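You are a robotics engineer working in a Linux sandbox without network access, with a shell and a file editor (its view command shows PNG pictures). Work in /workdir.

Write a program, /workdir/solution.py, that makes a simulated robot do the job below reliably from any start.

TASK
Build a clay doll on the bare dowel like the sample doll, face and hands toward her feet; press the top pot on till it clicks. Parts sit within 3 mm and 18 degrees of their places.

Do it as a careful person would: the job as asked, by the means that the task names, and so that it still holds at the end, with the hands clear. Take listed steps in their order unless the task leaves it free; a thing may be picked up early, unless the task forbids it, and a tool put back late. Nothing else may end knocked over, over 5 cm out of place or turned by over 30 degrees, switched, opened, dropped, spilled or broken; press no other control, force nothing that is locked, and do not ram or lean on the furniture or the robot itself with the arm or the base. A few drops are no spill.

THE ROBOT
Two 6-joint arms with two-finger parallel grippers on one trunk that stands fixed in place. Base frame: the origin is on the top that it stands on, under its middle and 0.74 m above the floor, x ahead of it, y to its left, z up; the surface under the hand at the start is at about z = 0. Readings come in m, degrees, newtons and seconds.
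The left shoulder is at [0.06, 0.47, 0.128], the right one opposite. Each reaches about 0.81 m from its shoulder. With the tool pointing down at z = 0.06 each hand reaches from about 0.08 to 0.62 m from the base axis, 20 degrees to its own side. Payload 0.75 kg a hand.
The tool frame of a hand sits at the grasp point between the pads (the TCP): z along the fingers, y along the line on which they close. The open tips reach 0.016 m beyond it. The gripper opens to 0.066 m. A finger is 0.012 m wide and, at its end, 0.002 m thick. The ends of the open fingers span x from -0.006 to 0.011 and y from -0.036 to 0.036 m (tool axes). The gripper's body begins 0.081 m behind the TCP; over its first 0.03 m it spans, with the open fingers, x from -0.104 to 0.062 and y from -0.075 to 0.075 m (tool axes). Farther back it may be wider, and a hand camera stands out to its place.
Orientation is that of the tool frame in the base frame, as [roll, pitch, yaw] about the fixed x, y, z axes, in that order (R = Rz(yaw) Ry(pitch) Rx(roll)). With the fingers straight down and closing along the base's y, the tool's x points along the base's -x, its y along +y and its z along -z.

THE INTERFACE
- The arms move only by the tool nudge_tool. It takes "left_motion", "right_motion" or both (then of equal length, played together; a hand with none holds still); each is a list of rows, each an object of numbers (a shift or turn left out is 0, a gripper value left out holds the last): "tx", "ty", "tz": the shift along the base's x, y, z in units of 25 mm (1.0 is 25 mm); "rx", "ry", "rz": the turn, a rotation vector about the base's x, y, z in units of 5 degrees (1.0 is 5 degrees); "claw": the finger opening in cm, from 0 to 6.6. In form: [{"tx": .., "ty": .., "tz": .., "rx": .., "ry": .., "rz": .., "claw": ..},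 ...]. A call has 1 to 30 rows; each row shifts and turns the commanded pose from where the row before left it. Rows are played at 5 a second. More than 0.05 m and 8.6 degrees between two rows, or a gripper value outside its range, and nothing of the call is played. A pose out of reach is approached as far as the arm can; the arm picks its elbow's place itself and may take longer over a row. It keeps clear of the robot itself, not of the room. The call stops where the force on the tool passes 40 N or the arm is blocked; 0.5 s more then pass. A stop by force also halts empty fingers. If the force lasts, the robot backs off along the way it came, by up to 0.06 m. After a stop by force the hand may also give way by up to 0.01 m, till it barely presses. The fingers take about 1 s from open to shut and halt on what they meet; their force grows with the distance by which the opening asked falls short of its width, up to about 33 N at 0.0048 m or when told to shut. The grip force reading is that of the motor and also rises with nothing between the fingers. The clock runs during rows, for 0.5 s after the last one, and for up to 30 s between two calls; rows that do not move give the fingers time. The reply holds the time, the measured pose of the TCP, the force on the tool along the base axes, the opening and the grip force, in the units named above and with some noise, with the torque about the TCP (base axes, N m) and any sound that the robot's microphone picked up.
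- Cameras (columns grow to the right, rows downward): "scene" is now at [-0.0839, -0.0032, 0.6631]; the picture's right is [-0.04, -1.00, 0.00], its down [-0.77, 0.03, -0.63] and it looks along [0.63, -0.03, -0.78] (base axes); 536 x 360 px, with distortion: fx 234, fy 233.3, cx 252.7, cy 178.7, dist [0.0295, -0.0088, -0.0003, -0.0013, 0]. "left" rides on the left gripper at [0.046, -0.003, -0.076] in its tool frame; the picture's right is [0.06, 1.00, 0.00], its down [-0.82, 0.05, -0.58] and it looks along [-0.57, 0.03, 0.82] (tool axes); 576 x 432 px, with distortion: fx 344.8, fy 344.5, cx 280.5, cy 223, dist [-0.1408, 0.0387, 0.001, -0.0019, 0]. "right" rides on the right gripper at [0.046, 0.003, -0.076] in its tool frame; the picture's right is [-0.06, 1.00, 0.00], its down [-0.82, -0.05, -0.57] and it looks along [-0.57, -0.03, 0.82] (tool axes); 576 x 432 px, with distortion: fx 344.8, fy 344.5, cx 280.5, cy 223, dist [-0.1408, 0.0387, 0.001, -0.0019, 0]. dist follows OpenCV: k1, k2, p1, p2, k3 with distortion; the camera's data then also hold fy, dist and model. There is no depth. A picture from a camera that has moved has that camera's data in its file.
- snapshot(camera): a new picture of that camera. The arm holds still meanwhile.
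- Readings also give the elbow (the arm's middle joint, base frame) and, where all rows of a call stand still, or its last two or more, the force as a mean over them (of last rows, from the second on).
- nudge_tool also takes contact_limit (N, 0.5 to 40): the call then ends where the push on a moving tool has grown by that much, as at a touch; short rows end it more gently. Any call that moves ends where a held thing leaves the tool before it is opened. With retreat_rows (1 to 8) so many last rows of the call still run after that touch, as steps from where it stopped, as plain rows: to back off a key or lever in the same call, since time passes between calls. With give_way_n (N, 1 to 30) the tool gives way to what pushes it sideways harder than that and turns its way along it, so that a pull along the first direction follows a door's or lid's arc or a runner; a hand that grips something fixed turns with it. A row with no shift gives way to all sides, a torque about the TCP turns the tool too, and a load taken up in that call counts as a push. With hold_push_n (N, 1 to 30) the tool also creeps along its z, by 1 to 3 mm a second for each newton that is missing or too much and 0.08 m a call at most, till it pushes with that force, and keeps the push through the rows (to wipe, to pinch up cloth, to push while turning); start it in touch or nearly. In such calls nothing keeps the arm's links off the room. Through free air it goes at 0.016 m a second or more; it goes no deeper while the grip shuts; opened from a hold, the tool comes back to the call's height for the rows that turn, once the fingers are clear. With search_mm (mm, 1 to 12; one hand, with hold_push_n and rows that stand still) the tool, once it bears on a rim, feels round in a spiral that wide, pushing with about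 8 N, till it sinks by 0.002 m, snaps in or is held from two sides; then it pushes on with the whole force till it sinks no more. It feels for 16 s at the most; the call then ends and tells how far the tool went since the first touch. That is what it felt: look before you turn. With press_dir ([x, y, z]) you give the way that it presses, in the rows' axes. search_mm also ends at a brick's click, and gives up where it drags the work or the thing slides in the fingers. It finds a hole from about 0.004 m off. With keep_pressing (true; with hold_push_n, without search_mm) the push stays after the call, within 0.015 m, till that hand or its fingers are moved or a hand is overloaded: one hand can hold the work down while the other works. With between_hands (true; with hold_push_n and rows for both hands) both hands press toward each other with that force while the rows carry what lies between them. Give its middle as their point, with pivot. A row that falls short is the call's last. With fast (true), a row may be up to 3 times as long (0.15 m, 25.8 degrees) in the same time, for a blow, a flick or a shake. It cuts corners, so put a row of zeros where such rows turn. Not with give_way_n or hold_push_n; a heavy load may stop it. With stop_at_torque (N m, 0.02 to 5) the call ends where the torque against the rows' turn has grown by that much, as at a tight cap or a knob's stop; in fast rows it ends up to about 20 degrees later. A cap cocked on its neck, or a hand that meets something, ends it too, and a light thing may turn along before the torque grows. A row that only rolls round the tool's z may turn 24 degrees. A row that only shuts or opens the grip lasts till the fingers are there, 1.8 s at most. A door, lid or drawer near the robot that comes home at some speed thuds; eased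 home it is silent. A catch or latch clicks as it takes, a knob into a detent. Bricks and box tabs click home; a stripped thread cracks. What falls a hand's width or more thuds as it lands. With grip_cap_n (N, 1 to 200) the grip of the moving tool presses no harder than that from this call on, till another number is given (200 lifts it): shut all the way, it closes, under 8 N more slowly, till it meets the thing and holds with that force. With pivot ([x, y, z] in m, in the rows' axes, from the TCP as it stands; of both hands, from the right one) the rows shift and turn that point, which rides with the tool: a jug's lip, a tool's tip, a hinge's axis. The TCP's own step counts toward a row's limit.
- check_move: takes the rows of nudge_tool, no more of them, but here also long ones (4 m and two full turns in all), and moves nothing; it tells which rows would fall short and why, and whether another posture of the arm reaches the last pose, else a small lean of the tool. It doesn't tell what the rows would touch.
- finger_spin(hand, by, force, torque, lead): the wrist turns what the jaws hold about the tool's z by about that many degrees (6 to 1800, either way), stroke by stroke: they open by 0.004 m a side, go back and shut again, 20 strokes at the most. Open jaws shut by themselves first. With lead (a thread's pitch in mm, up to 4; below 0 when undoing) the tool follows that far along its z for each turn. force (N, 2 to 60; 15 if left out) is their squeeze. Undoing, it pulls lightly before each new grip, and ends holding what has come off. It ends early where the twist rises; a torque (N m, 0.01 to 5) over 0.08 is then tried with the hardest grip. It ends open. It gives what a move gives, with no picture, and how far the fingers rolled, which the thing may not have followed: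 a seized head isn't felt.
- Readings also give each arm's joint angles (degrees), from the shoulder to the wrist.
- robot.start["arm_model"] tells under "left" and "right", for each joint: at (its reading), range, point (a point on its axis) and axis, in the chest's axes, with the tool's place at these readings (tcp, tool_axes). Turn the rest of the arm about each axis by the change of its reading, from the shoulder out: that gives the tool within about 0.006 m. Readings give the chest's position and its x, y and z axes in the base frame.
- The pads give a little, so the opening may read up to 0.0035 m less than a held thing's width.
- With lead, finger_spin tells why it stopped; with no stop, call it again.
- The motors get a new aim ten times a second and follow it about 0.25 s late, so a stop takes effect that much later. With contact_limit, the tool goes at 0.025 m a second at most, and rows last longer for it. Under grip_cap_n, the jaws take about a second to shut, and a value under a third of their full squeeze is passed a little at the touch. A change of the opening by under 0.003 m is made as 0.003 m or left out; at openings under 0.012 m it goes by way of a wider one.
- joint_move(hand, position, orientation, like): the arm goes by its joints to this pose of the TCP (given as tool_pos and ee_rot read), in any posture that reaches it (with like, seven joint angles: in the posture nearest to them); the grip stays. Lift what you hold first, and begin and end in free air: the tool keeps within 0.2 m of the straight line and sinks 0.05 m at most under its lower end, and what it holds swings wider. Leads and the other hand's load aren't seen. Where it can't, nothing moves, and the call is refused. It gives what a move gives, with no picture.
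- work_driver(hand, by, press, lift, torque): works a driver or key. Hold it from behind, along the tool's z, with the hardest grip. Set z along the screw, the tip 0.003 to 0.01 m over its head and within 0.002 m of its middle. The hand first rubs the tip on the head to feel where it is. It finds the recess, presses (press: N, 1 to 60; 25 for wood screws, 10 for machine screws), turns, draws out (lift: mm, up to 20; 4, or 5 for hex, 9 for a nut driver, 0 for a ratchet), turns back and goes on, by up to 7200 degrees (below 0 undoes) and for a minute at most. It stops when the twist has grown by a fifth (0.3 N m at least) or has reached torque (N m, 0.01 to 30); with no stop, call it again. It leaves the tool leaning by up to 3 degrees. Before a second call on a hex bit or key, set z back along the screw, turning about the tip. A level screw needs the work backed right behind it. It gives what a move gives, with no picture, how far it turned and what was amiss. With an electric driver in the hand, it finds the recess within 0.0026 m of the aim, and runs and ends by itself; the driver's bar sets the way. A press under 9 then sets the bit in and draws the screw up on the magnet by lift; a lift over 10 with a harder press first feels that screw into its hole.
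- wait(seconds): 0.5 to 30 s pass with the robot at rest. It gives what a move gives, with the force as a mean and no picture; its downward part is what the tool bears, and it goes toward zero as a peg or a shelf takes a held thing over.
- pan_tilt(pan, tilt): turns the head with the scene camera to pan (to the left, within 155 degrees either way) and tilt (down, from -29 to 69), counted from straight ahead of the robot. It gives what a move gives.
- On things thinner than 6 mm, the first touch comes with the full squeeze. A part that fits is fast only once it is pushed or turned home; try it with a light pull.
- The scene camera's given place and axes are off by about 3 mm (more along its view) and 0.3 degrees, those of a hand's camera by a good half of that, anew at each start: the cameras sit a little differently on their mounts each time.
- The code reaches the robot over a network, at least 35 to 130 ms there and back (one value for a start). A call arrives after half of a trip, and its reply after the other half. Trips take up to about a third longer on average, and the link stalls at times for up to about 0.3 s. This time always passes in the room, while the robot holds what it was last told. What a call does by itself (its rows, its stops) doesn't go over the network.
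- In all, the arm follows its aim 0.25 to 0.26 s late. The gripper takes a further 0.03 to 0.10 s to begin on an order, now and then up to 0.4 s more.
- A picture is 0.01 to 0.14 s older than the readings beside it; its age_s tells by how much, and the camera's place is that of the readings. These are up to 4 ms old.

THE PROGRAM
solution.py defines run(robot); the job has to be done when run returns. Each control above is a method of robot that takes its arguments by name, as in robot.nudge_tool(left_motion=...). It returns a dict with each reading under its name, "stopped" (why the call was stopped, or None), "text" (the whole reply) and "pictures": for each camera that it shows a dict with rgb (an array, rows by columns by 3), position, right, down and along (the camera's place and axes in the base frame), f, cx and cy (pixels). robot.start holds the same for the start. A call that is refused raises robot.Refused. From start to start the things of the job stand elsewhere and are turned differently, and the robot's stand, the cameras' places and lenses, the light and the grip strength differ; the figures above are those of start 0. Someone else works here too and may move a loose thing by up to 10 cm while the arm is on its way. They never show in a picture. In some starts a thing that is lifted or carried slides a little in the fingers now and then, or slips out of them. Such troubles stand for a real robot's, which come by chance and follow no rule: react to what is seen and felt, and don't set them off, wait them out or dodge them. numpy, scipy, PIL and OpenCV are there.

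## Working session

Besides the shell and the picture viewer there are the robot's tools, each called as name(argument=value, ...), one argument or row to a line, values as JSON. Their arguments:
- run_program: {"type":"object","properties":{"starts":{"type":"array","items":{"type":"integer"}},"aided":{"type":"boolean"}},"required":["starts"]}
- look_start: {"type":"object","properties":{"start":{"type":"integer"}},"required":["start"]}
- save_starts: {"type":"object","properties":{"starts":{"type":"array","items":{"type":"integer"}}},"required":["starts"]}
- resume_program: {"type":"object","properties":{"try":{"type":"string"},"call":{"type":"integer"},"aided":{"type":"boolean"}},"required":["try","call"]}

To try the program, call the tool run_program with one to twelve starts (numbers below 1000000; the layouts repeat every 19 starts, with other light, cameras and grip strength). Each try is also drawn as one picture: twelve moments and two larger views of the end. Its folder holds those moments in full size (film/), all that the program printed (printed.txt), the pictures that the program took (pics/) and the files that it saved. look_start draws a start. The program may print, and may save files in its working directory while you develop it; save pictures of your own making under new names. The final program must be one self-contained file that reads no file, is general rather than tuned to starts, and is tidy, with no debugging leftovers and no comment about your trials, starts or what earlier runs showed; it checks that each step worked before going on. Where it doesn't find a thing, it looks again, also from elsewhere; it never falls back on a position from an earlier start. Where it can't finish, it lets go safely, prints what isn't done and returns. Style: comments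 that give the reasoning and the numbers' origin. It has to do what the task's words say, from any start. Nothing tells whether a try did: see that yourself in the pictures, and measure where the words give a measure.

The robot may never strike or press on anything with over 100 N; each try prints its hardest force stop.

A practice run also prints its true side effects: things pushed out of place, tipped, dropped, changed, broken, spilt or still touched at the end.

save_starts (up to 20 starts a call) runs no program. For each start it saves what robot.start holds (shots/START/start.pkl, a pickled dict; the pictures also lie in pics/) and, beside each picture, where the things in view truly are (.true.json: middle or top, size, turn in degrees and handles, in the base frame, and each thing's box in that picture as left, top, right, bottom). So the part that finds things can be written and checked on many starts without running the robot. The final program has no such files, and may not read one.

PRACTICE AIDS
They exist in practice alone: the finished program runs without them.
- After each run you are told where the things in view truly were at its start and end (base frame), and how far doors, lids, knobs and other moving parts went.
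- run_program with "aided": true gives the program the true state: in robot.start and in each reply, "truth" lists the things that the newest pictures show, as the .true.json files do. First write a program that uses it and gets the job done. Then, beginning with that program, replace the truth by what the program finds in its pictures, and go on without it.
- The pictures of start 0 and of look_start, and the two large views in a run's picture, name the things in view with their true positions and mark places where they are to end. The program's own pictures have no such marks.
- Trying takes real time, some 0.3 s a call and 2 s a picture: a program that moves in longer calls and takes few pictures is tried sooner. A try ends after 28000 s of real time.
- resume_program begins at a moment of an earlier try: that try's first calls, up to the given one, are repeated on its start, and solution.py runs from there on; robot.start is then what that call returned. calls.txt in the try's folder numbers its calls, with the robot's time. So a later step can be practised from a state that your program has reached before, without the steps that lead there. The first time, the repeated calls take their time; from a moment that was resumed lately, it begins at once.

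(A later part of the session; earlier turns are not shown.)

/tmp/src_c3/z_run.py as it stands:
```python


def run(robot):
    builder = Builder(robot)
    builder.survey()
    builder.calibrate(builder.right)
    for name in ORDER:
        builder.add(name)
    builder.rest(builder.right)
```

```bash
cd /workdir; cat src/h_build.py src/i_job.py src/z_run.py dev/tail.py
```

```text
# ---------------------------------------------------------------------------------- handling
# Where to try the bore's mouth after a miss, in mm along and across the hand's heading.  The dowel's
# cone guides it in from 2.5 mm off, and the camera is least sure of the distance.
RETRIES = [(0, 0), (2.5, 0), (-2.5, 0), (0, 2.5), (0, -2.5), (4.5, 0), (-4.5, 0)]
SNUG, TOP = ORDER[-2:]                      # the large pot is a friction fit, the small one snaps on
# How far a part must be on to stay there: past the 3 mm cone and the bore's chamfer, or wedged on the cone.
ENGAGED, WEDGED = 6.5 * MM, 3.2 * MM
# Pushes in newtons: more than the joints' friction; less than topples the large pot between the pads;
# less than the grip holds; and, since some three quarters of a push reach the part, short of the stop at 40 N.
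TIGHT, FIRM, GRIPPED, HARDEST = 7, 15, 33, 47


class Handler(Planner):
    """Takes a part, threads it on the dowel and presses it home."""

    def mouth(self, arm):
        """Where the lower end of the held part's bore is, from the foot of the stand."""
        return (arm.tool @ arm.held.pose - self.stand.pose)[:3, 3]

    def on_dowel(self, arm):
        """Whether the held part would stay on the dowel without the hand."""
        mouth = self.mouth(arm)
        return norm(mouth[:2]) < 7 * MM and DOWEL_TOP - mouth[2] > (WEDGED if arm.held.name == SNUG else ENGAGED)

    def sight_part(self, arm, part):
        """A look from where the hand now is takes out what is left of the arm's errors."""
        view = self.look(arm)
        view.give = np.full(6, 1e-6)
        part.home, part.give = part.pose, leeway(2, 0.7, 0.05, 3) if tilt_of(part.pose) < DEG else leeway(2, 2, 2, 3)
        share = refit([view], part, (14, 8, 5, 3, 2))
        note("near", part.name, part, share, [view])
        if share < 0.35:
            part.pose = part.home
            raise Trouble(f"the {part.name} is no longer where it was")

    def grasp(self, arm, part, grip):
        name, flat = part.name, tilt_of(part.pose) < DEG
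        self.engage(arm)
        arm.grip(opening_for(name))
        # Things may be moved meanwhile, so the hand looks again before it comes down among them.
        above = raised(part.pose @ grip @ BACK_OFF, LIFT)
        if self.clearance(arm, arm.joints_at(above[None]))[0] > ENOUGH:
            self.travel(arm, above)
            self.sight_part(arm, copy(part))
        self.travel(arm, part.pose @ grip @ BACK_OFF)
        self.sight_part(arm, part)
        target = part.pose @ grip
        for short in (18 * MM, 5 * MM, 0):
            arm.creep(target @ shift(0, 0, -short), 0.004)
        arm.trim(np.zeros(3), target[:3, 3], [target[:3, 1], [0, 0, 1]])
        note("at", name, step_to(target, arm.tool))
        arm.grip(0)
        note("gripped", name, arm.opening)
        if not arm.feels(name):
            raise Trouble(f"the fingers missed the {name}")
        arm.held = Thing(name, inv(arm.tool) @ part.pose, TAKEN if flat else SLID / 3)
        arm.held.pose[1, 3] = inv(grip)[1, 3]           # the fingers have centred it
        del self.parts[name]

    def pick(self, part):
        arm, grip = self.choose(part)
        note("chose", part.name, arm.side, np.arcsin(-grip[2, 2]) / DEG, bearing((part.pose @ grip)[:, 2]) / DEG)
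        self.grasp(arm, part, grip)
        arm.creep(raised(part.pose @ grip, LIFT), 0.005)
        self.measure_held(arm, self.look(arm))

    def let_go(self, arm):
        """Open the fingers and draw them back."""
        name = arm.held.name
        self.parts[name], arm.held = Thing(name, arm.tool @ arm.held.pose), None
        arm.relax()
        arm.grip(opening_for(name))
        arm.slide(arm.tool_at(arm.goal) @ BACK_OFF, 0.006)

    def set_down(self, arm):
        held = arm.held
        place = self.staging(arm, held, inv(held.pose), self.final_grasps(self.right, held.name))
        if place is None:
            raise Trouble(f"no place to put the {held.name} down")
        note("staging", held.name, place[:3, 3] / MM)
        self.travel(arm, raised(place, LIFT) @ inv(held.pose))
        with suppress(Trouble):             # a part that is hard to make out is put down all the same
            self.measure_held(arm, self.look(arm))
        for height in (10 * MM, 3 * MM, -1.5 * MM):
            arm.creep(raised(place, height) @ inv(held.pose))
        self.let_go(arm)

    def sight_dowel(self, arm, views):
        """Add a picture to `views`, and measure in them both the held part and the dowel."""
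        view, before = self.look(arm), self.stand.pose
        self.measure_held(arm, view)
        view.things = view.things + [Thing(arm.held.name, view.pose @ inv(arm.mount) @ arm.held.pose)]
        view.give = leeway(0.1, 0.1, 0.03, 0.03)
        views.append(view)
        share = self.fit_stand(views, (30, 15, 8, 4, 2, 2) if len(views) == 1 else (8, 5, 3, 2))[self.stand]
        note("dowel", "stand", self.stand, share, [view])
        if share < 0.4:
            self.stand.pose, self.stand_known = before, False
            raise Trouble("the dowel is not where it was")

    def over_dowel(self, arm, yaw, height):
        """The tool's pose with the held part on the dowel's axis."""
        return raised(self.stand.pose, height) @ turn(2, yaw) @ inv(arm.held.pose)

    def enter(self, arm, yaw):
        """Bring the held part's bore over the tip of the dowel; False if it will not go on."""
        name, views = arm.held.name, []
        self.travel(arm, self.over_dowel(arm, yaw, DOWEL_TOP + HOVER))
        self.sight_dowel(arm, views)
        # The thin dowel shows its distance only when it is seen from both sides.
        for aside in (-25 * MM, 25 * MM):
            pose = self.over_dowel(arm, yaw, DOWEL_TOP + 20 * MM) @ shift(0, aside, 0)
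            if self.clearance(arm, arm.joints_at(pose[None]))[0] > 2 * ENOUGH:
                arm.creep(pose, 0.008)
                self.sight_dowel(arm, views)
        for along, across in RETRIES:
            for above in (18 * MM, 12 * MM):
                arm.creep(self.over_dowel(arm, yaw, DOWEL_TOP + above), 0.006)
            self.sight_dowel(arm, views)
            if not self.passes_down(arm, yaw):
                return False
            line = self.over_dowel(arm, yaw, DOWEL_TOP)
            offset = turn(2, bearing(line[:, 1])) @ [across * MM, -along * MM, 0, 0]
            line, place = shift(*offset[:3]) @ line, self.stand.pose[:3, 3] + offset[:3]
            for above, within in ((10 * MM, 0.5 * MM), (4 * MM, 0.8 * MM)):
                arm.slide(raised(line, above), 0.002)
                off = arm.trim(arm.held.pose[:3, 3], place, np.eye(3)[:2], within)
                note("centred", name, off, self.mouth(arm)[2] - DOWEL_TOP, tilt_of(arm.tool @ arm.held.pose) / DEG)
            if self.sink(arm, line):
                self.stand.pose = shift(*offset[:3]) @ self.stand.pose
                return True
            arm.slide(raised(line, 12 * MM), 0.004, 0)
        return False

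    def sink(self, arm, line):
        """Lower the held part from `line`, its pose level with the tip; True if it goes on.

        It is pushed lightly while it may be resting on the tip, and firmly once the cone is inside.
        """
        inside = np.array([0.5, 2] if arm.held.name == SNUG else [1, 4]) * MM
        arm.slide(raised(line, -4 * MM), 0.0015)
        for _ in range(12):
            depth = DOWEL_TOP - self.mouth(arm)[2]
            most = np.interp(depth, inside, [3, FIRM])
            if arm.push >= most:
                break
            arm.bear_down(raised(line, -np.clip(depth, 2 * MM, ENGAGED) - 4 * MM), most, 0.0015)
            self.measure_held(arm, self.look(arm))
            mouth = self.mouth(arm)
            note("entered", arm.held.name, self.mouth(arm) - [0, 0, DOWEL_TOP], arm.push * MM, tilt_of(arm.tool @ arm.held.pose) / DEG * MM)
            if tilt_of(arm.tool @ arm.held.pose) > 10 * DEG or norm(mouth[:2]) > 7 * MM or mouth[2] < DOWEL_TOP - ENGAGED:
                break
        return self.on_dowel(arm)

    def lower(self, arm, yaw):
        """Guide the held part down the dowel till it is seated or sits tight; long steps while it runs freely."""
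        name, seat = arm.held.name, SEATS[arm.held.name]
        goal = self.mouth(arm)[2]
        for _ in range(40):
            height = self.mouth(arm)[2]
            if height < seat + 2.5 * MM or arm.push >= FIRM:
                break
            free = arm.push < TIGHT and height - goal < 5 * MM
            step = np.clip(height - seat - 6 * MM, 8 * MM, 25 * MM) if free else 5 * MM
            goal = max(seat - 2 * MM, min(goal, height - step))
            arm.bear_down(self.over_dowel(arm, yaw, goal), FIRM, 0.004)
            note("down", name, goal, self.mouth(arm) - [0, 0, goal], arm.push)
            if not free and self.measure_held(arm, self.look(arm)) > 2 * MM and not self.passes_down(arm, yaw):
                break

    def snap_on(self, arm):
        """Press the top pot on till it clicks; it does so only when upright, and the grip keeps it so."""
        while not arm.clicked and arm.push < GRIPPED and self.mouth(arm)[2] > SEATS[TOP] - 3 * MM:
            arm.play([arm.goal] * 3, push=min(arm.push + 3, GRIPPED))
            note("snap", TOP, self.mouth(arm) / MM, arm.push, arm.reply[arm.side + "_contact_force"], float(arm.clicked))

    def press(self, part, most):
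        """Push a part down with the fingertips on its top, one on either side of the dowel."""
        name, seat, tips = part.name, SEATS[part.name], FINGER[0] * MM
        arm, pose = self.fingertips(part)
        self.engage(arm)
        self.travel(arm, raised(self.stand.pose, part.pose[2, 3] - self.stand.pose[2, 3] + 15 * MM) @ pose @ BACK_OFF)
        self.sight_part(arm, part)
        arm.grip((17.5 if name == TOP else 13) * MM)    # on the small pot's rim, which runs from 7.5 to 10.5 mm out
        top = (part.pose @ [0, 0, HEIGHTS[name], 1])[:3]
        start = top - self.stand.pose[:3, 3] - [0, 0, HEIGHTS[name]]
        line = shift(*start) @ self.stand.pose @ pose
        for above in (15 * MM, 9 * MM, 4 * MM):
            arm.creep(raised(line, above), 0.004)
        off = arm.trim(tips, top, np.eye(3)[:2])

        def level():
            return (arm.tool @ np.r_[tips, 1] - self.stand.pose[:, 3])[2] - HEIGHTS[name]

        # A part that leans is brought upright on its way down.
        first, lean = start[2], np.r_[top[:2] - part.pose[:2, 3], 0]
        note("pressing", name, arm.side, np.arcsin(-pose[2, 2]) / DEG, off / MM, lean / MM, first / MM)
        for _ in range(40):
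            before, force = level(), arm.push
            goal = max(before - 5 * MM, seat - 6 * MM)
            arm.bear_down(raised(shift(*-lean * ramp(first - before, 0, 8 * MM)) @ line, goal - first), most, 0.002)
            note("pressed", name, level() / MM, arm.push, arm.reply[arm.side + "_contact_force"], ((arm.tool @ np.r_[tips, 1])[:2] - self.stand.pose[:2, 3]) / MM, float(arm.clicked))
            stalled = level() > before - 0.3 * MM
            home = arm.clicked if name == TOP else stalled and level() < seat + 2.5 * MM and force > TIGHT
            if home or (stalled and force >= most) or level() < seat - 9 * MM:
                break
        arm.relax()
        arm.slide(raised(arm.tool, 10 * MM), 0.003)
        arm.grip(opening_for(name))
        arm.slide(arm.tool_at(arm.goal) @ BACK_OFF, 0.008)

    def turn_on_dowel(self, part, angle):
        """Grip a seated part again and turn it about the dowel, as far towards `angle` as there is room."""
        self.dress_stand(without=part.name)
        self.parts[part.name] = part
        arm, grip, turns = self.turning_grip(part, angle)
        note("turning", part.name, arm.side, bearing(turns[-1][:, 0]) / DEG, np.arcsin(-grip[2, 2]) / DEG)
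        self.grasp(arm, part, grip)
        arm.play(arm.joints_at(arm.tool_at(arm.goal) @ arm.held.pose @ turns @ inv(arm.held.pose)))
        self.let_go(arm)


# --------------------------------------------------------------------------------------- job
# Checked against tighter limits than the task's 3 mm and 18 degrees, to leave room for measuring errors.
TOO_HIGH, TOO_TURNED = 2.5 * MM, 9 * DEG
PATIENCE = 10                               # troubles with one part before giving up


class Builder(Handler):
    """Decides from the state of the work what to do next, and gets out of trouble."""

    presses = turns = fumbles = 0           # corrections for the part in work; troubles with the present grip of it

    def advance(self, name):
        """Take the next step with a part; True once it is seen to sit in its place."""
        holder = next((arm for arm in self.arms if arm.held), None)
        if not self.overview:
            self.survey()
        self.dress_stand()
        if holder:
            self.thread(holder)
        elif not self.stand_known:
            self.check_stand()
        elif self.threaded:
            return self.settle(name)
        else:
            self.refresh()
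            self.fumbles = 0
            self.pick(self.locate(name))
        return False

    def thread(self, arm):
        """Put the held part on the dowel, or else down for a better grip."""
        yaw = self.heading_on_dowel(arm) if self.stand_known and self.fumbles < 2 else None
        for each in self.arms:
            each.clicked = False
        if yaw is None or not self.enter(arm, yaw):
            self.fumbles = 2
            return self.set_down(arm)
        self.threaded = True
        self.lower(arm, yaw)
        if arm.held.name == TOP:
            self.snap_on(arm)
        self.let_go(arm)

    def misplacement(self, part):
        return step_to(raised(self.stand.pose, SEATS[part.name]), part.pose)

    def settle(self, name):
        """Look how the parts sit on the dowel, and put right what is amiss; True if nothing is."""
        facing = [each for each in ORDER[:self.stacked + 1] if each in FACING]
        views = self.check_stand() if facing else []
        middle = self.stand.pose[:3, 3] + [0, 0, np.clip(self.parts[name].centre[2], SEATS[name], DOWEL_TOP)]
        views += self.inspect(self.right, middle, (0.17, 0.23), 1 if views else 2, (45, 55, 70))
        part = self.find_on_dowel(name, views) if views else None
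        if part is None:
            self.threaded = False
            del self.parts[name]
            raise Trouble(f"the {name} is not on the dowel")
        self.parts[name] = part
        note("rel", name, self.misplacement(part) / np.repeat([MM, DEG], 3))
        # The parts turn freely, so any jolt of the stand may have spun one that sat well before.
        for each in facing:
            seen = part if each == name else self.find_on_dowel(each, views)
            if seen is None:
                raise Trouble(f"the {each} could not be made out")
            height, yaw = self.misplacement(seen)[[2, 5]]
            note("yaw", each, yaw / DEG)
            if abs(yaw) > TOO_TURNED + min(self.turns, 5) * DEG and height < 2 * TOO_HIGH:
                self.turns += 1
                self.turn_on_dowel(seen, -yaw)
                return False
        unpressed = not (self.right.clicked or self.left.clicked) if name == TOP else name == SNUG and not self.presses
        if not unpressed and self.misplacement(part)[2] < TOO_HIGH + min(self.presses, 1) * MM:
            return True
        if self.presses == 4:
            raise GiveUp(f"the {name} did not " + ("click" if unpressed else "go all the way down"))
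        self.presses += 1
        self.press(part, min(GRIPPED + 5 * self.presses, HARDEST) if name == TOP else HARDEST)
        return False

    def recover(self, name):
        """After a step that failed: find out what the hands hold, withdraw them and look round."""
        for arm in self.arms:
            arm.play([arm.goal] * 3, push=0)            # time for the fingers to close on nothing
            if arm.held and (self.threaded or not arm.feels(name) or self.on_dowel(arm)):
                # What leaves the hand near the dowel may have landed on it.
                self.threaded = norm(self.mouth(arm)[:2]) < 20 * MM
                self.let_go(arm)
                if not self.threaded:
                    x, y = self.parts[name].centre[:2]
                    self.parts[name] = Thing(name, shift(x, y, self.ground(np.array([x, y]))))
            elif not arm.held and arm.opening < opening_for(name) - 3 * MM:
                arm.grip(opening_for(name))
            with suppress(Trouble):
                if arm.tool[2, 3] < 0.28:
                    arm.slide(raised(arm.tool, 0.06))
        for arm in self.arms:
            self.rest(arm)
        if self.overview:
            self.refresh()

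    def add(self, name):
        """Work on a part till it sits in its place."""
        troubles, shaken, self.presses, self.turns = 0, False, 0, 0
        for _ in range(6 * PATIENCE):
            try:
                if shaken:
                    self.recover(name)
                shaken = False
                if self.advance(name):
                    self.stacked, self.threaded = self.stacked + 1, False
                    return
            except Trouble as trouble:
                note("TROUBLE", name, str(trouble))
                troubles, shaken, self.fumbles = troubles + 1, True, self.fumbles + 1
                if troubles == PATIENCE:
                    raise GiveUp(trouble) from None
                print(f"Trying again, since {trouble}.")
        raise GiveUp(f"the {name} would not go into its place")

    def withdraw(self):
        """Put down whatever is still held, and take both hands away from the work."""
        for arm in self.arms:
            for _ in range(3):
                with suppress(Trouble):
                    if arm.held:
                        self.recover(arm.held.name)
                    if arm.held:
                        self.set_down(arm)
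                    self.rest(arm)
                    break


class GiveUp(Exception):
    """The job cannot be finished."""


def run(robot):
    builder = Builder(robot)
    try:
        for name in ORDER:
            builder.add(name)
        print("The doll is built, and the top pot has clicked.")
    except GiveUp as reason:
        print(f"Stopped, since {reason}. Not in place: {', '.join(ORDER[builder.stacked:])}.")
    finally:
        builder.withdraw()


# ---- development wrapper (not part of the final program)
import pickle as _pickle, traceback as _tb, time as _time
np.set_printoptions(precision=2, suppress=True, linewidth=200)
class _Rec:
    def __init__(s, r):
        s._r = r; s.start = r.start; s.Refused = r.Refused; s.log = [('start', {}, s._strip(r.start))]; s.truth = {}
        s._tr(r.start)
    def _tr(s, d):
        for t in d.get('truth') or []: s.truth[t['name']] = t
    def _strip(s, d):
        d = dict(d); d['pictures'] = {k: {a: b for a, b in p.items() if a != 'rgb'} for k, p in (d.get('pictures') or {}).items()}; return d
    def __getattr__(s, n):
        def f(**k):
            if n == 'snapshot' and BUILDER: STATES[len(s.log)] = freeze(BUILDER)
            try: d = getattr(s._r, n)(**k)
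            except s.Refused as e:
                s.log.append((n, k, {'refused': str(e)})); raise
            s.log.append((n, k, s._strip(d))); s._tr(d); return d
        return f
_TN = {'doll skirt':'skirt','doll frill':'frill','doll bodice':'bodice','doll necklace':'necklace','doll head':'head','pot pad':'pad','large water pot':'large pot','small water pot':'small pot','doll stand':'stand','sample doll':'sample'}
def _overlay(v, name, s=1.0):
    im = cv2.resize((255*np.clip(v.rgb[:,:,::-1]/2.2,0,1)**.8).astype('u1'),None,fx=s,fy=s,interpolation=cv2.INTER_CUBIC); index, drawn = v.paint(v.things)
    for k,(t,p,c,l) in enumerate(drawn):
        if t.name in ('board','arm'): continue
        for u in v.outline(index,drawn,k)[1]: cv2.circle(im,(int((u[0]+.5)*s*16-8),int((u[1]+.5)*s*16-8)),12,(0,255,0) if p.colour not in('green','teal') else (255,0,255),-1,cv2.LINE_AA,4)
    return im[::-1,::-1].copy() if v.f > 300 else im
def _f(x):
    if isinstance(x, str): return x
    x = np.asarray(x, float)
    return '%.2f' % x if x.ndim == 0 else '[' + ' '.join('%.1f' % y for y in x) + ']'
def note(what, name, *a):
    k = len(REC.log) - 1; out = []
    if a and isinstance(a[0], Thing):
        t, share, views = a[:3]; arm = a[3] if len(a) > 3 else None
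        P = arm.tool @ t.pose if arm else t.pose
        out = ['%.2f' % share, _f(P[:3, 3] / MM), 'tilt %.1f yaw %.0f' % (tilt_of(P) / DEG, bearing(P[:, 0]) / DEG), 'moved', _f(step_to(t.home, t.pose) / np.repeat([MM, DEG], 3))]
        T = [x for n, x in REC.truth.items() if _TN.get(n) == name]
        if T: out += ['TRUE', _f(np.array(T[0]['centre']) / MM), 'tilt %d yaw %d' % (T[0]['tilt'], (T[0]['yaw'] + 90) % 360 - 180)]
        DUMP.append((k, what, name, t.pose, t.home, [(v.k, v.side, v.tint, v.pose, [(x.name, x.pose) for x in v.things if x.name in SHAPES]) for v in views], arm and arm.tool))
        for i, v in enumerate(views):
            w = copy(v); w.things = [x for x in v.things if x.name != t.name] + [t]
            cv2.imwrite('n%03d_%s_%s%d.jpg' % (k, what, name.replace(' ', ''), i), _overlay(w, name))
    elif what == 'at': out = [_f(a[0] / np.repeat([MM, DEG], 3))]
    elif what in ('gripped', 'entered'): out = [_f(x if isinstance(x, str) else np.asarray(x) / MM) for x in a]
    elif what in ('centred', 'down'): out = [_f(np.asarray(x) / MM) for x in a[:-1]] + [_f(a[-1])]
    else: out = [_f(x) for x in a]
    with open('notes.txt', 'a') as f: f.write(' '.join([str(k), what, name] + out) + '\n')
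_run = run
DUMP = []
_view = Arm.view
def _view2(arm, picture):
    v = _view(arm, picture); v.k, v.side, v.tint = len(REC.log) - 1, arm.side, arm.tint; return v
Arm.view = _view2
def run(robot):
    global REC
    REC = r = _Rec(robot); t = _time.process_time()
    try: _run(r)
    except Exception: print(_tb.format_exc()[-400:])
    finally: _pickle.dump(r.log, open('log.pkl', 'wb')); _pickle.dump(DUMP, open('dump.pkl', 'wb')); _pickle.dump(STATES, open('states.pkl', 'wb'))
    print('calls', len(r.log), 'cpu %.0f' % (_time.process_time() - t))
STATES = {}; BUILDER = None
_init = Bench.__init__
def _init2(s, robot):
    global BUILDER
    _init(s, robot); BUILDER = s
Bench.__init__ = _init2
def _ft(x):
    if isinstance(x, Thing): return ('T', x.name, x.pose.copy(), x.home.copy(), x.give)
    if isinstance(x, dict): return {k: _ft(v) for k, v in x.items()}
    return x.copy() if isinstance(x, np.ndarray) else x
def _tt(x):
    if isinstance(x, tuple) and x[:1] == ('T',): t = Thing(x[1], x[2], x[4]); t.home = x[3]; return t
    if isinstance(x, dict): return {k: _tt(v) for k, v in x.items()}
    return x
def freeze(b):
    o = {s: _ft({k: v for k, v in getattr(b, s).__dict__.items() if k not in ('robot', 'reply')}) for s in ('right', 'left')}
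    o['b'] = _ft({k: v for k, v in b.__dict__.items() if k not in ('robot', 'right', 'left', 'arms', 'overview', 'random')}); o['slack'] = b.overview and b.overview.slack
    return o
def restore(robot, blob):
    global BUILDER
    import base64, types
    o = _pickle.loads(base64.b64decode(blob)); b = Builder.__new__(Builder); b.__dict__.update(_tt(o['b'])); b.robot = robot; b.random = np.random.default_rng(0)
    b.overview = types.SimpleNamespace(slack=o['slack']); b.arms = []
    for s in ('right', 'left'):
        a = Arm.__new__(Arm); a.__dict__.update(_tt(o[s])); a.robot = robot; a.reply = robot.start; setattr(b, s, a); b.arms.append(a)
    b.stand.pieces = doll(b.stacked) + dowel(b.stacked); BUILDER = b
    return b
```

```bash
cd /workdir; cat src/c_vision.py; cat dev/lib.py dev/st.py dev/sum.sh dev/n.sh dev/build.sh dev/resume.sh dev/exp6.py dev/sub.py dev/t_plan.py
```

```text
# ------------------------------------------------------------------------------------ vision
# Hue and its spread (degrees) and the saturation from which a colour counts, read from pictures
# that were balanced on the grey board.  The bare table has hue 36 and saturation 0.22.
HUES = {"red": (358, 9, 0.30), "orange": (19, 5, 0.55), "tan": (28, 5, 0.34), "wood": (35, 5, 0.24),
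        "gold": (43, 5, 0.32), "yellow": (49, 6, 0.58), "green": (130, 22, 0.26), "teal": (182, 16, 0.26),
        "purple": (270, 22, 0.22), "table": (36, 12, 0.15)}
TABLE_TINT = np.array([1.20, 1.09, 0.94])               # the table's colour over the board's
SWELL = 0.3                                             # pixels


def ramp(x, start, end):
    return np.clip((x - start) / (end - start), 0, 1)


def likeness(hsv, colour):
    """How well each pixel fits a named colour, from 0 to 1."""
    hue, saturation, value = hsv[..., 0], hsv[..., 1], hsv[..., 2]
    if colour == "black":
        return ramp(value, 0.6, 0.3)
    if colour == "grey":
        return ramp(saturation, 0.18, 0.08) * ramp(value, 0.3, 0.5)
    if colour == "white":
        return ramp(saturation, 0.24, 0.14) * ramp(value, 0.6, 1.6)
    middle, spread, least = HUES[colour]
    off = (hue - middle + 180) % 360 - 180
    return np.exp(-0.5 * (off / spread) ** 2) * ramp(saturation, least - 0.08, least + 0.08)


class View:
    """One undistorted picture, the pose of its camera and the things that stood before it."""

    def __init__(self, picture, tint):
        height, width = picture["rgb"].shape[:2]
        self.f = picture["f"]
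        self.size = np.array([width + 80, height + 60])         # room for the straightened corners
        self.middle = np.array([picture["cx"] + 40, picture["cy"] + 30])
        lens = np.array([[self.f, 0, picture["cx"]], [0, picture.get("fy", self.f), picture["cy"]], [0, 0, 1]])
        ideal = np.array([[self.f, 0, self.middle[0]], [0, self.f, self.middle[1]], [0, 0, 1]])
        u, v = cv2.initUndistortRectifyMap(lens, np.array(picture.get("dist", np.zeros(5))), None, ideal,
                                           tuple(self.size), cv2.CV_32FC1)
        self.inside = (u > 2) & (u < width - 3) & (v > 2) & (v < height - 3)
        self.inside[[0, -1]] = self.inside[:, [0, -1]] = False
        smooth = cv2.GaussianBlur(picture["rgb"].astype(np.float32), (0, 0), 0.6)
        self.rgb = cv2.remap(smooth, u, v, cv2.INTER_CUBIC, borderMode=cv2.BORDER_REPLICATE).clip(1, None)
        self.balance(tint)
        self.told = pose_of(picture["position"], Rotation.from_matrix(
            np.transpose([picture[axis] for axis in ("right", "down", "along")])).as_matrix())
        self.arm, self.q, self.hand, self.things = None, None, None, []
        self.slack, self.give = np.zeros(6), leeway(3, 3, 0.3, 0.3)    # the scene camera's stated error

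    def balance(self, tint):
        self.rgb /= np.float32(tint)
        self.hsv = cv2.cvtColor(self.rgb, cv2.COLOR_RGB2HSV)

    @property
    def pose(self):
        return moved(self.arm.tool_at(self.q) @ self.arm.mount if self.arm else self.told, self.slack)

    def pixels(self, local):
        return self.middle + self.f * local[..., :2] / np.maximum(local[..., 2:], 1e-3)

    def project(self, points):
        return self.pixels(apply(inv(self.pose), points))

    def lookup(self, image, uv, outside):
        u, v = np.moveaxis(np.clip(np.round(uv), 0, self.size - 1).astype(int), -1, 0)
        return np.where(self.inside[v, u], image[v, u], outside)

    def paint(self, things):
        """Draw the things from far to near, and the camera's own fingers over them.

        Returns, for each pixel, the index of the piece that shows there (-1: none), and for each
        piece (thing, piece, corners of its outline in the thing's frame, the same in the camera's).
        """
        to_camera, found = inv(self.pose), []
        placed = [(thing, to_camera @ thing.pose) for thing in things]
        if self.hand and self.hand not in things:
            placed.append((self.hand, inv(self.arm.mount)))
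        for thing, T in placed:
            for piece in thing.pieces:
                centre = T[:3, :3] @ piece.centre + T[:3, 3]
                local = apply(T, piece.points)
                facing = piece.normals is None or (piece.normals @ T[:3, :3].T * local).sum(1) < 0
                ahead = np.flatnonzero((local[:, 2] > 0.01) & facing)
                uv = self.pixels(local[ahead]).astype(np.float32)
                if len(uv) < 3 or (uv.max(0) < 0).any() or (uv.min(0) > self.size).any():
                    continue
                hull = ahead[cv2.convexHull(uv, returnPoints=False)[:, 0]]
                distance = {"board": np.inf, "fingers": 0}.get(thing.name, norm(centre))
                found.append((distance, (thing, piece, piece.points[hull], local[hull])))
        drawn = [entry for _, entry in sorted(found, key=lambda pair: -pair[0])]
        index = np.full(self.inside.shape, -1, np.int16)
        for k, (_, _, _, local) in enumerate(drawn):
            cv2.fillConvexPoly(index, np.round(self.pixels(local) * 8).astype(np.int32), k, shift=3)
        return index, drawn

    def outline(self, index, drawn, k):
        """Points spaced along the visible outline of piece k: model point, pixel, outward normal."""
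        thing, piece, corners, local = drawn[k]
        uv = self.pixels(local)
        sides = np.roll(uv, -1, 0) - uv
        lengths = norm(sides, axis=1) + 1e-9
        run = np.r_[0, np.cumsum(lengths)]
        along = np.arange(1.5, run[-1], np.clip(run[-1] / 60, 3, 7))
        a = np.searchsorted(run, along) - 1
        b, t = (a + 1) % len(uv), ((along - run[a]) / lengths[a])[:, None]
        at, normal = uv[a] + t * sides[a], sides[a, ::-1] * [1, -1] / lengths[a, None]
        t = t * local[a, 2:] / (t * local[a, 2:] + (1 - t) * local[b, 2:])      # perspective
        beyond = self.lookup(index, at + 3 * normal, k + 1)
        shows = (self.lookup(index, at - 1.2 * normal, -1) == k) & (beyond <= k)
        if piece.normals is None:           # solids of one colour run into each other without an edge
            shows &= ~np.isin(beyond, [j for j, (t, p, _, _) in enumerate(drawn) if t is thing and p.colour == piece.colour])
        return (corners[a] + t * (corners[b] - corners[a]))[shows], at[shows], normal[shows]

    def find_edges(self, at, normal, colour, reach):
        """Look along each normal for the sharpest change, preferring one at which `colour` ends.

        Returns the offsets in pixels and a weight for each (0: no edge there).
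        """
        s = np.arange(-reach - 2.5, reach + 2.6, 0.5)
        grid = (at[:, None] + normal[:, None] * s[:, None]).astype(np.float32)
        rgb = cv2.remap(self.rgb, grid[..., 0], grid[..., 1], cv2.INTER_LINEAR, borderMode=cv2.BORDER_REPLICATE)
        like = likeness(cv2.cvtColor(rgb, cv2.COLOR_RGB2HSV), colour)
        ending = np.clip(like[:, :-10] + like[:, 2:-8] - like[:, 8:-2] - like[:, 10:], 0, 2) / 2
        change = norm(rgb[:, 2:] - rgb[:, :-2], axis=2) / (rgb.mean((1, 2))[:, None] + 0.2)
        before, here, after, s = change[:, 3:-5], change[:, 4:-4], change[:, 5:-3], s[5:-5]
        merit = np.sqrt(here) * (ending + 0.2) * np.exp(-0.5 * (s / reach) ** 2)
        merit *= (here >= before) & (here > after) & (here > 0.03)
        best = np.arange(len(at)), merit.argmax(1)
        vertex = 0.25 * (before - after)[best] / np.minimum((before - 2 * here + after)[best], -1e-6)
        weight = (merit[best] > 0) * ramp(here[best], 0.02, 0.12) * (0.4 + 0.6 * ramp(ending[best], 0, 0.5))
        return s[best[1]] + np.clip(vertex, -0.5, 0.5), weight

    def turn_onto(self, things):
        """Turn the camera, by up to 9 degrees, so that the things' bold colours lie where they show."""
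        angles = np.arange(-9, 9.1, 0.5) * DEG
        turns = Rotation.from_rotvec(np.stack(np.meshgrid(angles, angles, angles[::3]), -1).reshape(-1, 3))
        score = 0
        for colour in ("red", "yellow", "teal", "purple", "orange", "green"):
            marks = [apply(t.pose, p.centre[None])[0] for t in things for p in t.pieces
                     if p.colour == colour and p.normals is None and np.ptp(p.points[:, 2]) > 8 * MM]
            blurred = cv2.GaussianBlur(likeness(self.hsv, colour), (0, 0), 10)
            local = apply(inv(self.pose), np.array(marks)) @ turns.as_matrix()
            score = score + self.lookup(blurred, self.pixels(local), 0).sum(1)
        self.slack = self.slack + np.r_[0, 0, 0, self.pose[:3, :3] @ turns[int(np.argmax(score))].as_rotvec()]

    def in_hand(self):
        """The same picture described in the tool frame; the fingers hide nothing that lies between them."""
        view = copy(self)
        view.arm, view.hand, view.told, view.things = None, None, self.arm.mount, []
        view.slack, view.give = np.zeros(6), np.full(6, 1e-6)
        return view

    def sightings(self, wanted, reach):
        """Edges of the wanted things: for each, rows of model point, plane through the camera, weight."""
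        index, drawn = self.paint(self.things)
        rows = {}
        for k, (thing, piece, _, _) in enumerate(drawn):
            if thing in wanted:
                points, at, normal = self.outline(index, drawn, k)
                if len(points):
                    offset, weight = self.find_edges(at, normal, piece.colour, reach)
                    plane = np.c_[normal, -(((at - self.middle) * normal).sum(1) + offset) / self.f]
                    rows.setdefault(thing, []).append(np.c_[points, plane, weight])
        return {thing: np.vstack(found) for thing, found in rows.items()}


def misfit(view, camera, thing, rows):
    """Distances in pixels from model points to their edges, and their gradients in space."""
    points = apply(thing.pose, rows[:, :3])
    rays = points - camera[:3, 3]
    gradient = rows[:, 3:6] @ camera[:3, :3].T * (view.f / (rays @ camera[:3, 2]))[:, None]
    error = (gradient * rays).sum(1)
    return error, gradient - np.outer(error / (rays @ camera[:3, 2]), camera[:3, 2]), points


def adjust(views, things, reaches, arm=None):
    """Move the things, the cameras (within their slack) and an arm's errors till the outlines fit.

    Edges are sought within each of `reaches` pixels in turn.  The fit is Gauss-Newton with Cauchy
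    weights, so that shadows, glare and whatever hides a thing count for little.  Returns for each
    thing the share of its outline that lies within a pixel of an edge.
    """
    column = {key: 6 * k for k, key in enumerate(things + views)}
    last = 6 * len(column)
    give = np.concatenate([key.give for key in column] + ([ARM_GIVE] if arm else []))
    for reach in reaches:
        seen = [(view, view.sightings(things, reach)) for view in views]
        for scale in (reach / 2, reach / 3, reach / 4):
            state = np.concatenate([step_to(t.home, t.pose) for t in things] + [v.slack for v in views]
                                   + ([arm.errors] if arm else []))
            hessian, slope = np.diag(give ** -2.0), state / give ** 2
            tally = {thing: np.array([0, 1e-9]) for thing in things}
            for view, found in seen:
                camera, with_arm = view.pose, arm is not None and view.arm is arm
                sway = arm.camera_sway(view.q) if with_arm else None
                for thing, rows in found.items():
                    error, gradient, points = misfit(view, camera, thing, rows)
                    tally[thing] += np.sum((np.abs(error) < 1) & (rows[:, 6] > 0.2)), len(rows)
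                    by_camera = -np.c_[gradient, np.cross(points - camera[:3, 3], gradient)]
                    J = np.c_[gradient, np.cross(points - thing.pose[:3, 3], gradient), by_camera]
                    used = np.r_[column[thing]:column[thing] + 6, column[view]:column[view] + 6]
                    if with_arm:
                        J, used = np.c_[J, by_camera @ sway], np.r_[used, last:len(give)]
                    # Edges are good to half a pixel, but neighbours err alike: at most 40 count in full.
                    weight = rows[:, 6] / (1 + (error / scale) ** 2) * min(1, 40 / len(rows)) / 0.5 ** 2
                    # Blur and shading swell or shrink a whole outline, which must not pass for distance.
                    common, firmness = J.T @ weight, weight.sum() + 1 / SWELL ** 2
                    hessian[np.ix_(used, used)] += J.T @ (J * weight[:, None]) - np.outer(common, common) / firmness
                    slope[used] += J.T @ (weight * error) - common * (weight @ error) / firmness
            step = -np.linalg.solve(hessian, slope)
            for thing in things:
                thing.pose = moved(thing.pose, step[column[thing]:][:6])
            for view in views:
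                view.slack = view.slack + step[column[view]:][:6]
            if arm:
                arm.errors = arm.errors + step[last:]
    return {thing: good / count for thing, (good, count) in tally.items()}


# --------------------------------------------------------------------------------- detection
GRID = np.stack(np.meshgrid(np.arange(-0.05, 0.70, 0.003), np.arange(-0.55, 0.55, 0.003)), -1).reshape(-1, 2)


def spot_scores(view, colour, points, radius, hidden=None):
    """For each point: how much better a blob of that radius there fits the colour than its surroundings.

    NaN where the point is out of the picture or mostly hidden.
    """
    shows = np.float32(view.inside if hidden is None else view.inside & ~hidden)
    sums = cv2.integral(np.dstack([likeness(view.hsv, colour) * shows, shows]), sdepth=cv2.CV_64F)
    local = apply(inv(view.pose), points)
    uv, size = view.pixels(local) + 0.5, view.f * radius / np.maximum(local[:, 2:], 0.03)

    def box(half):
        (u0, v0), (u1, v1) = (np.clip(np.round(uv + s * half), 0, view.size).astype(int).T for s in (-1, 1))
        return sums[v1, u1] - sums[v0, u1] - sums[v1, u0] + sums[v0, u0]

    inner = box(0.8 * size)
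    outer = box(1.7 * size) - box(1.15 * size)
    score = inner[:, 0] / (inner[:, 1] + 1) - outer[:, 0] / (outer[:, 1] + 1)
    return np.where(inner[:, 1] > 0.5 * (1.6 * size[:, 0]) ** 2, score, np.nan)


def find_board(view):
    """The board's pose: the rectangle of its size that is grey inside and has table all round."""
    cell, best = 0.005, (-np.inf, None)
    steps = np.arange(-110, 111) * cell
    plan = np.dstack([*np.meshgrid(steps, steps, indexing="ij"), np.zeros((221, 221))])
    maps = np.dstack([likeness(view.hsv, "grey"), likeness(view.hsv, "table")])
    inner = np.round(BOARD[1::-1] / cell).astype(int)
    for yaw in np.arange(-90, 90, 1.5) * DEG:
        frame = shift(0.3, 0, BOARD[2]) @ turn(2, yaw)
        uv = view.project(apply(frame, plan))
        grey, table = (np.float32(view.lookup(maps[..., k], uv, 0)) for k in (0, 1))
        around = cv2.boxFilter(table, -1, tuple(inner + 8), normalize=False) \
            - cv2.boxFilter(table, -1, tuple(inner), normalize=False)
        score = cv2.boxFilter(grey, -1, tuple(inner)) * around
        if score.max() > best[0]:
            best = score.max(), frame @ shift(*plan.reshape(-1, 3)[score.argmax()]) @ shift(0, 0, -BOARD[2])
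    return best[1]


def median_colour(view, points, hidden=None):
    uv = view.project(points)
    shows = view.lookup(view.inside if hidden is None else ~hidden, uv, False)
    u, v = np.round(uv[shows]).astype(int).T
    return np.median(view.rgb[v, u], 0) if len(u) > 20 else None
import pickle,json,os,sys,glob,time
sys.path.insert(0,'/workdir/dev')
for _f in sorted(glob.glob('/workdir/src/[a-y]_*.py')): exec(compile(open(_f).read(),_f,'exec'))
from mont import montage
np.set_printoptions(precision=2,suppress=True,linewidth=200)
TN={'doll skirt':'skirt','doll frill':'frill','doll bodice':'bodice','doll necklace':'necklace','doll head':'head','pot pad':'pad','large water pot':'large pot','small water pot':'small pot','doll stand':'stand','sample doll':'sample','narrow project board':'board'}
def truth(T):
    o={}
    for t in T:
        n=TN.get(t['name'])
        if n is None: continue
        R=turn(2,(t['yaw']-90)*DEG); off={'head':-.0065,'bodice':.0065,'sample':.0025}.get(n,0)
        c=np.array(t['centre'])-R[:3,0]*off; c[2]=t['foot_top_z'][0] if t['tilt']<2 else c[2]-HEIGHTS.get(n,0)/2
        o[n]=Thing(n,shift(*c)@R,STANDING); o[n].tilt=t['tilt']
    return o
def picture(v,s=1,gamma=.8): return cv2.resize((255*np.clip(v.rgb[:,:,::-1]/2.2,0,1)**gamma).astype('u1'),None,fx=s,fy=s,interpolation=cv2.INTER_CUBIC)
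def overlay(v,s=1.5,things=None,crop=None,flip=True,pad=25):
    im=picture(v,s); index,drawn=v.paint(v.things if things is None else things); box=[]
    for k,(t,p,c,l) in enumerate(drawn):
        _,at,n=v.outline(index,drawn,k)
        if crop is not None and (t is crop or t.name==crop): box.append(v.pixels(l))
        for u in at: cv2.circle(im,(int((u[0]+.5)*s*16-8),int((u[1]+.5)*s*16-8)),10,(0,255,0) if p.colour not in('green','teal') else (255,0,255),-1,cv2.LINE_AA,4)
    if crop is not None:
        if not box: return None
        b=np.vstack(box); a=np.clip((b.min(0)-pad)*s,0,None).astype(int); b=np.clip((b.max(0)+pad)*s,0,None).astype(int); im=im[a[1]:b[1],a[0]:b[0]]
        if im.size==0: return None
    return im[::-1,::-1].copy() if flip and v.f>300 else im
class Done(BaseException): pass
class Replay:
    class Refused(Exception): pass
    def __init__(s,path,stop=None):
        s.path=path if path.startswith('runs') else 'runs/'+path; s.log=pickle.load(open(s.path+'/log.pkl','rb')); s.k=0; s.stop=stop; s.truth={}
        F=sorted((f for f in glob.glob(s.path+'/pics/*.png') if '/000_' not in f),key=lambda f:int(os.path.basename(f).split('_')[0])); s.files={(0,c):f'{s.path}/pics/000_{c}.png' for c in('scene','left','right')}
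        s.files.update(zip([(k,c) for k,l in enumerate(s.log) if k for c in l[2].get('pictures',{})],F))
        s.start=s.get(0)
    def get(s,k):
        d=dict(s.log[k][2]); d['pictures']={c:dict(p,rgb=cv2.imread(s.files[k,c])[:,:,::-1]) for c,p in d.get('pictures',{}).items()}
        for t in d.get('truth') or []: s.truth[t['name']]=t
        return d
    def __getattr__(s,n):
        if n.startswith('_'): raise AttributeError(n)
        def f(**k):
            s.k+=1
            if s.k>=len(s.log) or s.k==s.stop: raise Done('end')
            if s.log[s.k][0]!=n: raise Done(f'diverged at {s.k}: {n} for {s.log[s.k][0]}')
            return s.get(s.k)
        return f

def note(*a): pass
exec(open('/workdir/dev/lib.py').read())
exec(open('/workdir/src/z_run.py').read()); exec(open('/workdir/dev/tail.py').read())
def note(*a): print(*a)
import base64,types
def state(run,k):
    S=pickle.load(open(f'runs/{run}/states.pkl','rb'))
    return restore(types.SimpleNamespace(start=None),base64.b64encode(pickle.dumps(S[k if k>=0 else sorted(S)[k]])))
#!/bin/bash
# sum.sh RUNPREFIX : one digest per start
cd /workdir; for d in runs/$1_*; do echo "== $d"; awk '
$2=="turning"||$2=="TROUBLE"||$2=="moved"||$2=="staging"{print "  "substr($0,1,170)}
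$2=="chose"{c=c" "$(NF-2)}
$2=="rel"{sub(/^[0-9]+ rel /,""); gsub(/[\[\]]/,""); r=r" | "$1" z"$(NF-3)" y"$NF}
$2=="centred"{n[$3]+=0.5}
END{print "  arms:"c; print "  rel"r; s=""; for(k in n) if(n[k]>1) s=s" "k":"n[k]; print "  entries:"s}' $d/notes.txt; tail -${2:-2} $d/printed.txt | cut -c1-200; done
#!/bin/bash
# n.sh run pattern [cols] [scale]: montage of the note pictures
rm -f /tmp/a.png; cd /workdir; python3 dev/mont.py /tmp/a.png ${3:-4} ${4:-0.7} $(ls runs/$1/n*.jpg | grep -E "$2" | head -${5:-16})
#!/bin/bash
# usage: build.sh [experiment file]   (default: the real job)
cd /workdir
cat src/[a-y]_*.py ${1:-src/z_run.py} dev/tail.py > solution.py
python3 -m py_compile solution.py && echo built
#!/bin/bash
# resume.sh RUN CALL exp.py : builds solution.py with BLOB = the state at that snapshot
cd /workdir
python3 - <<P
import pickle,base64
S=pickle.load(open('runs/$1/states.pkl','rb')); k=$2
assert k in S, [j for j in S if abs(j-k)<12]
open('/tmp/exp.py','w').write('\nBLOB=%r\n'%base64.b64encode(pickle.dumps(S[k]))+open('$3').read())
P
dev/build.sh /tmp/exp.py

def run(robot):
    b = restore(robot, BLOB); b.presses = 1; b.threaded = True
    name = ORDER[b.stacked]
    for _ in range(8):
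        if b.advance(name): break
    b.withdraw()
def sub(f,a,b,n=1):
    f='/workdir/src/'+f if '/' not in f else f
    s=open(f).read(); assert s.count(a)>=1,(f,a); assert n==0 or s.count(a)==n,(f,a,s.count(a)); open(f,'w').write(s.replace(a,b))
def between(f,a,b,new):
    f='/workdir/src/'+f; s=open(f).read(); i=s.index(a); j=s.index(b,i+1) if b else len(s); open(f,'w').write(s[:i]+new+s[j:])
exec(open('/workdir/dev/dry.py').read().split("if __name__")[0])
def bench(n):
    r=Dry(n); b=Builder(r)
    f=(glob.glob(f'shots/{n}/pics/*scene*.true.json') or glob.glob(f'shots/{n}/*scene*.true.json'))[0]
    T=json.load(open(f)); T=truth(T if isinstance(T,list) else T['things'])
    if 'stand' not in T or 'board' not in T or 'sample' not in T:
        c=T['sample'].pose[:3,3] if 'sample' in T else T['stand'].pose[:3,3]+[0,.235,0]
        T.setdefault('stand',Thing('stand',shift(*(c-[0,.235,0])))); T.setdefault('sample',Thing('sample',shift(*c))); T['board']=Thing('board',shift(c[0]+.04,c[1]-.235,0))
    b.board=Thing('board',shift(*T['board'].pose[:2,3],0)); b.stand=T['stand']; b.sample=T['sample']
    b.parts={k:T[k] for k in ORDER if k in T}
    for t in b.parts.values():
        if t.tilt>=2: t.pose[2,3]=BOARD[2]
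    for a in b.arms: a.q=a.goal=a.joints_at(RESTS[a.side]); a.calibrated=True
    return b
if __name__=='__main__':
  for n in map(int,sys.argv[1:]):
    b=bench(n); out=[]; t0=time.time()
    for name in ORDER:
        if name in b.parts:
            p=b.parts[name]
            try:
                arm,g=b.choose(p); fin=b.final_grasps(b.right,name); _,room=b.best_final(b.right,p,fin)
                out.append('%s %s%s p%.0f h%.0f r%.0f'%(name[:3],arm.side[0].upper(),'' if room>ENOUGH else '*',np.arcsin(-g[2,2])/DEG,bearing((p.pose@g)[:,2])/DEG,room/MM))
            except Trouble as e: out.append(name[:3]+' NONE(%d)'%len(b.final_grasps(b.right,name)[0]))
            del b.parts[name]
        b.stacked+=1
    print(n,np.round(b.stand.pose[:2,3],2),'%.0fs'%(time.time()-t0),' | '.join(out))
```

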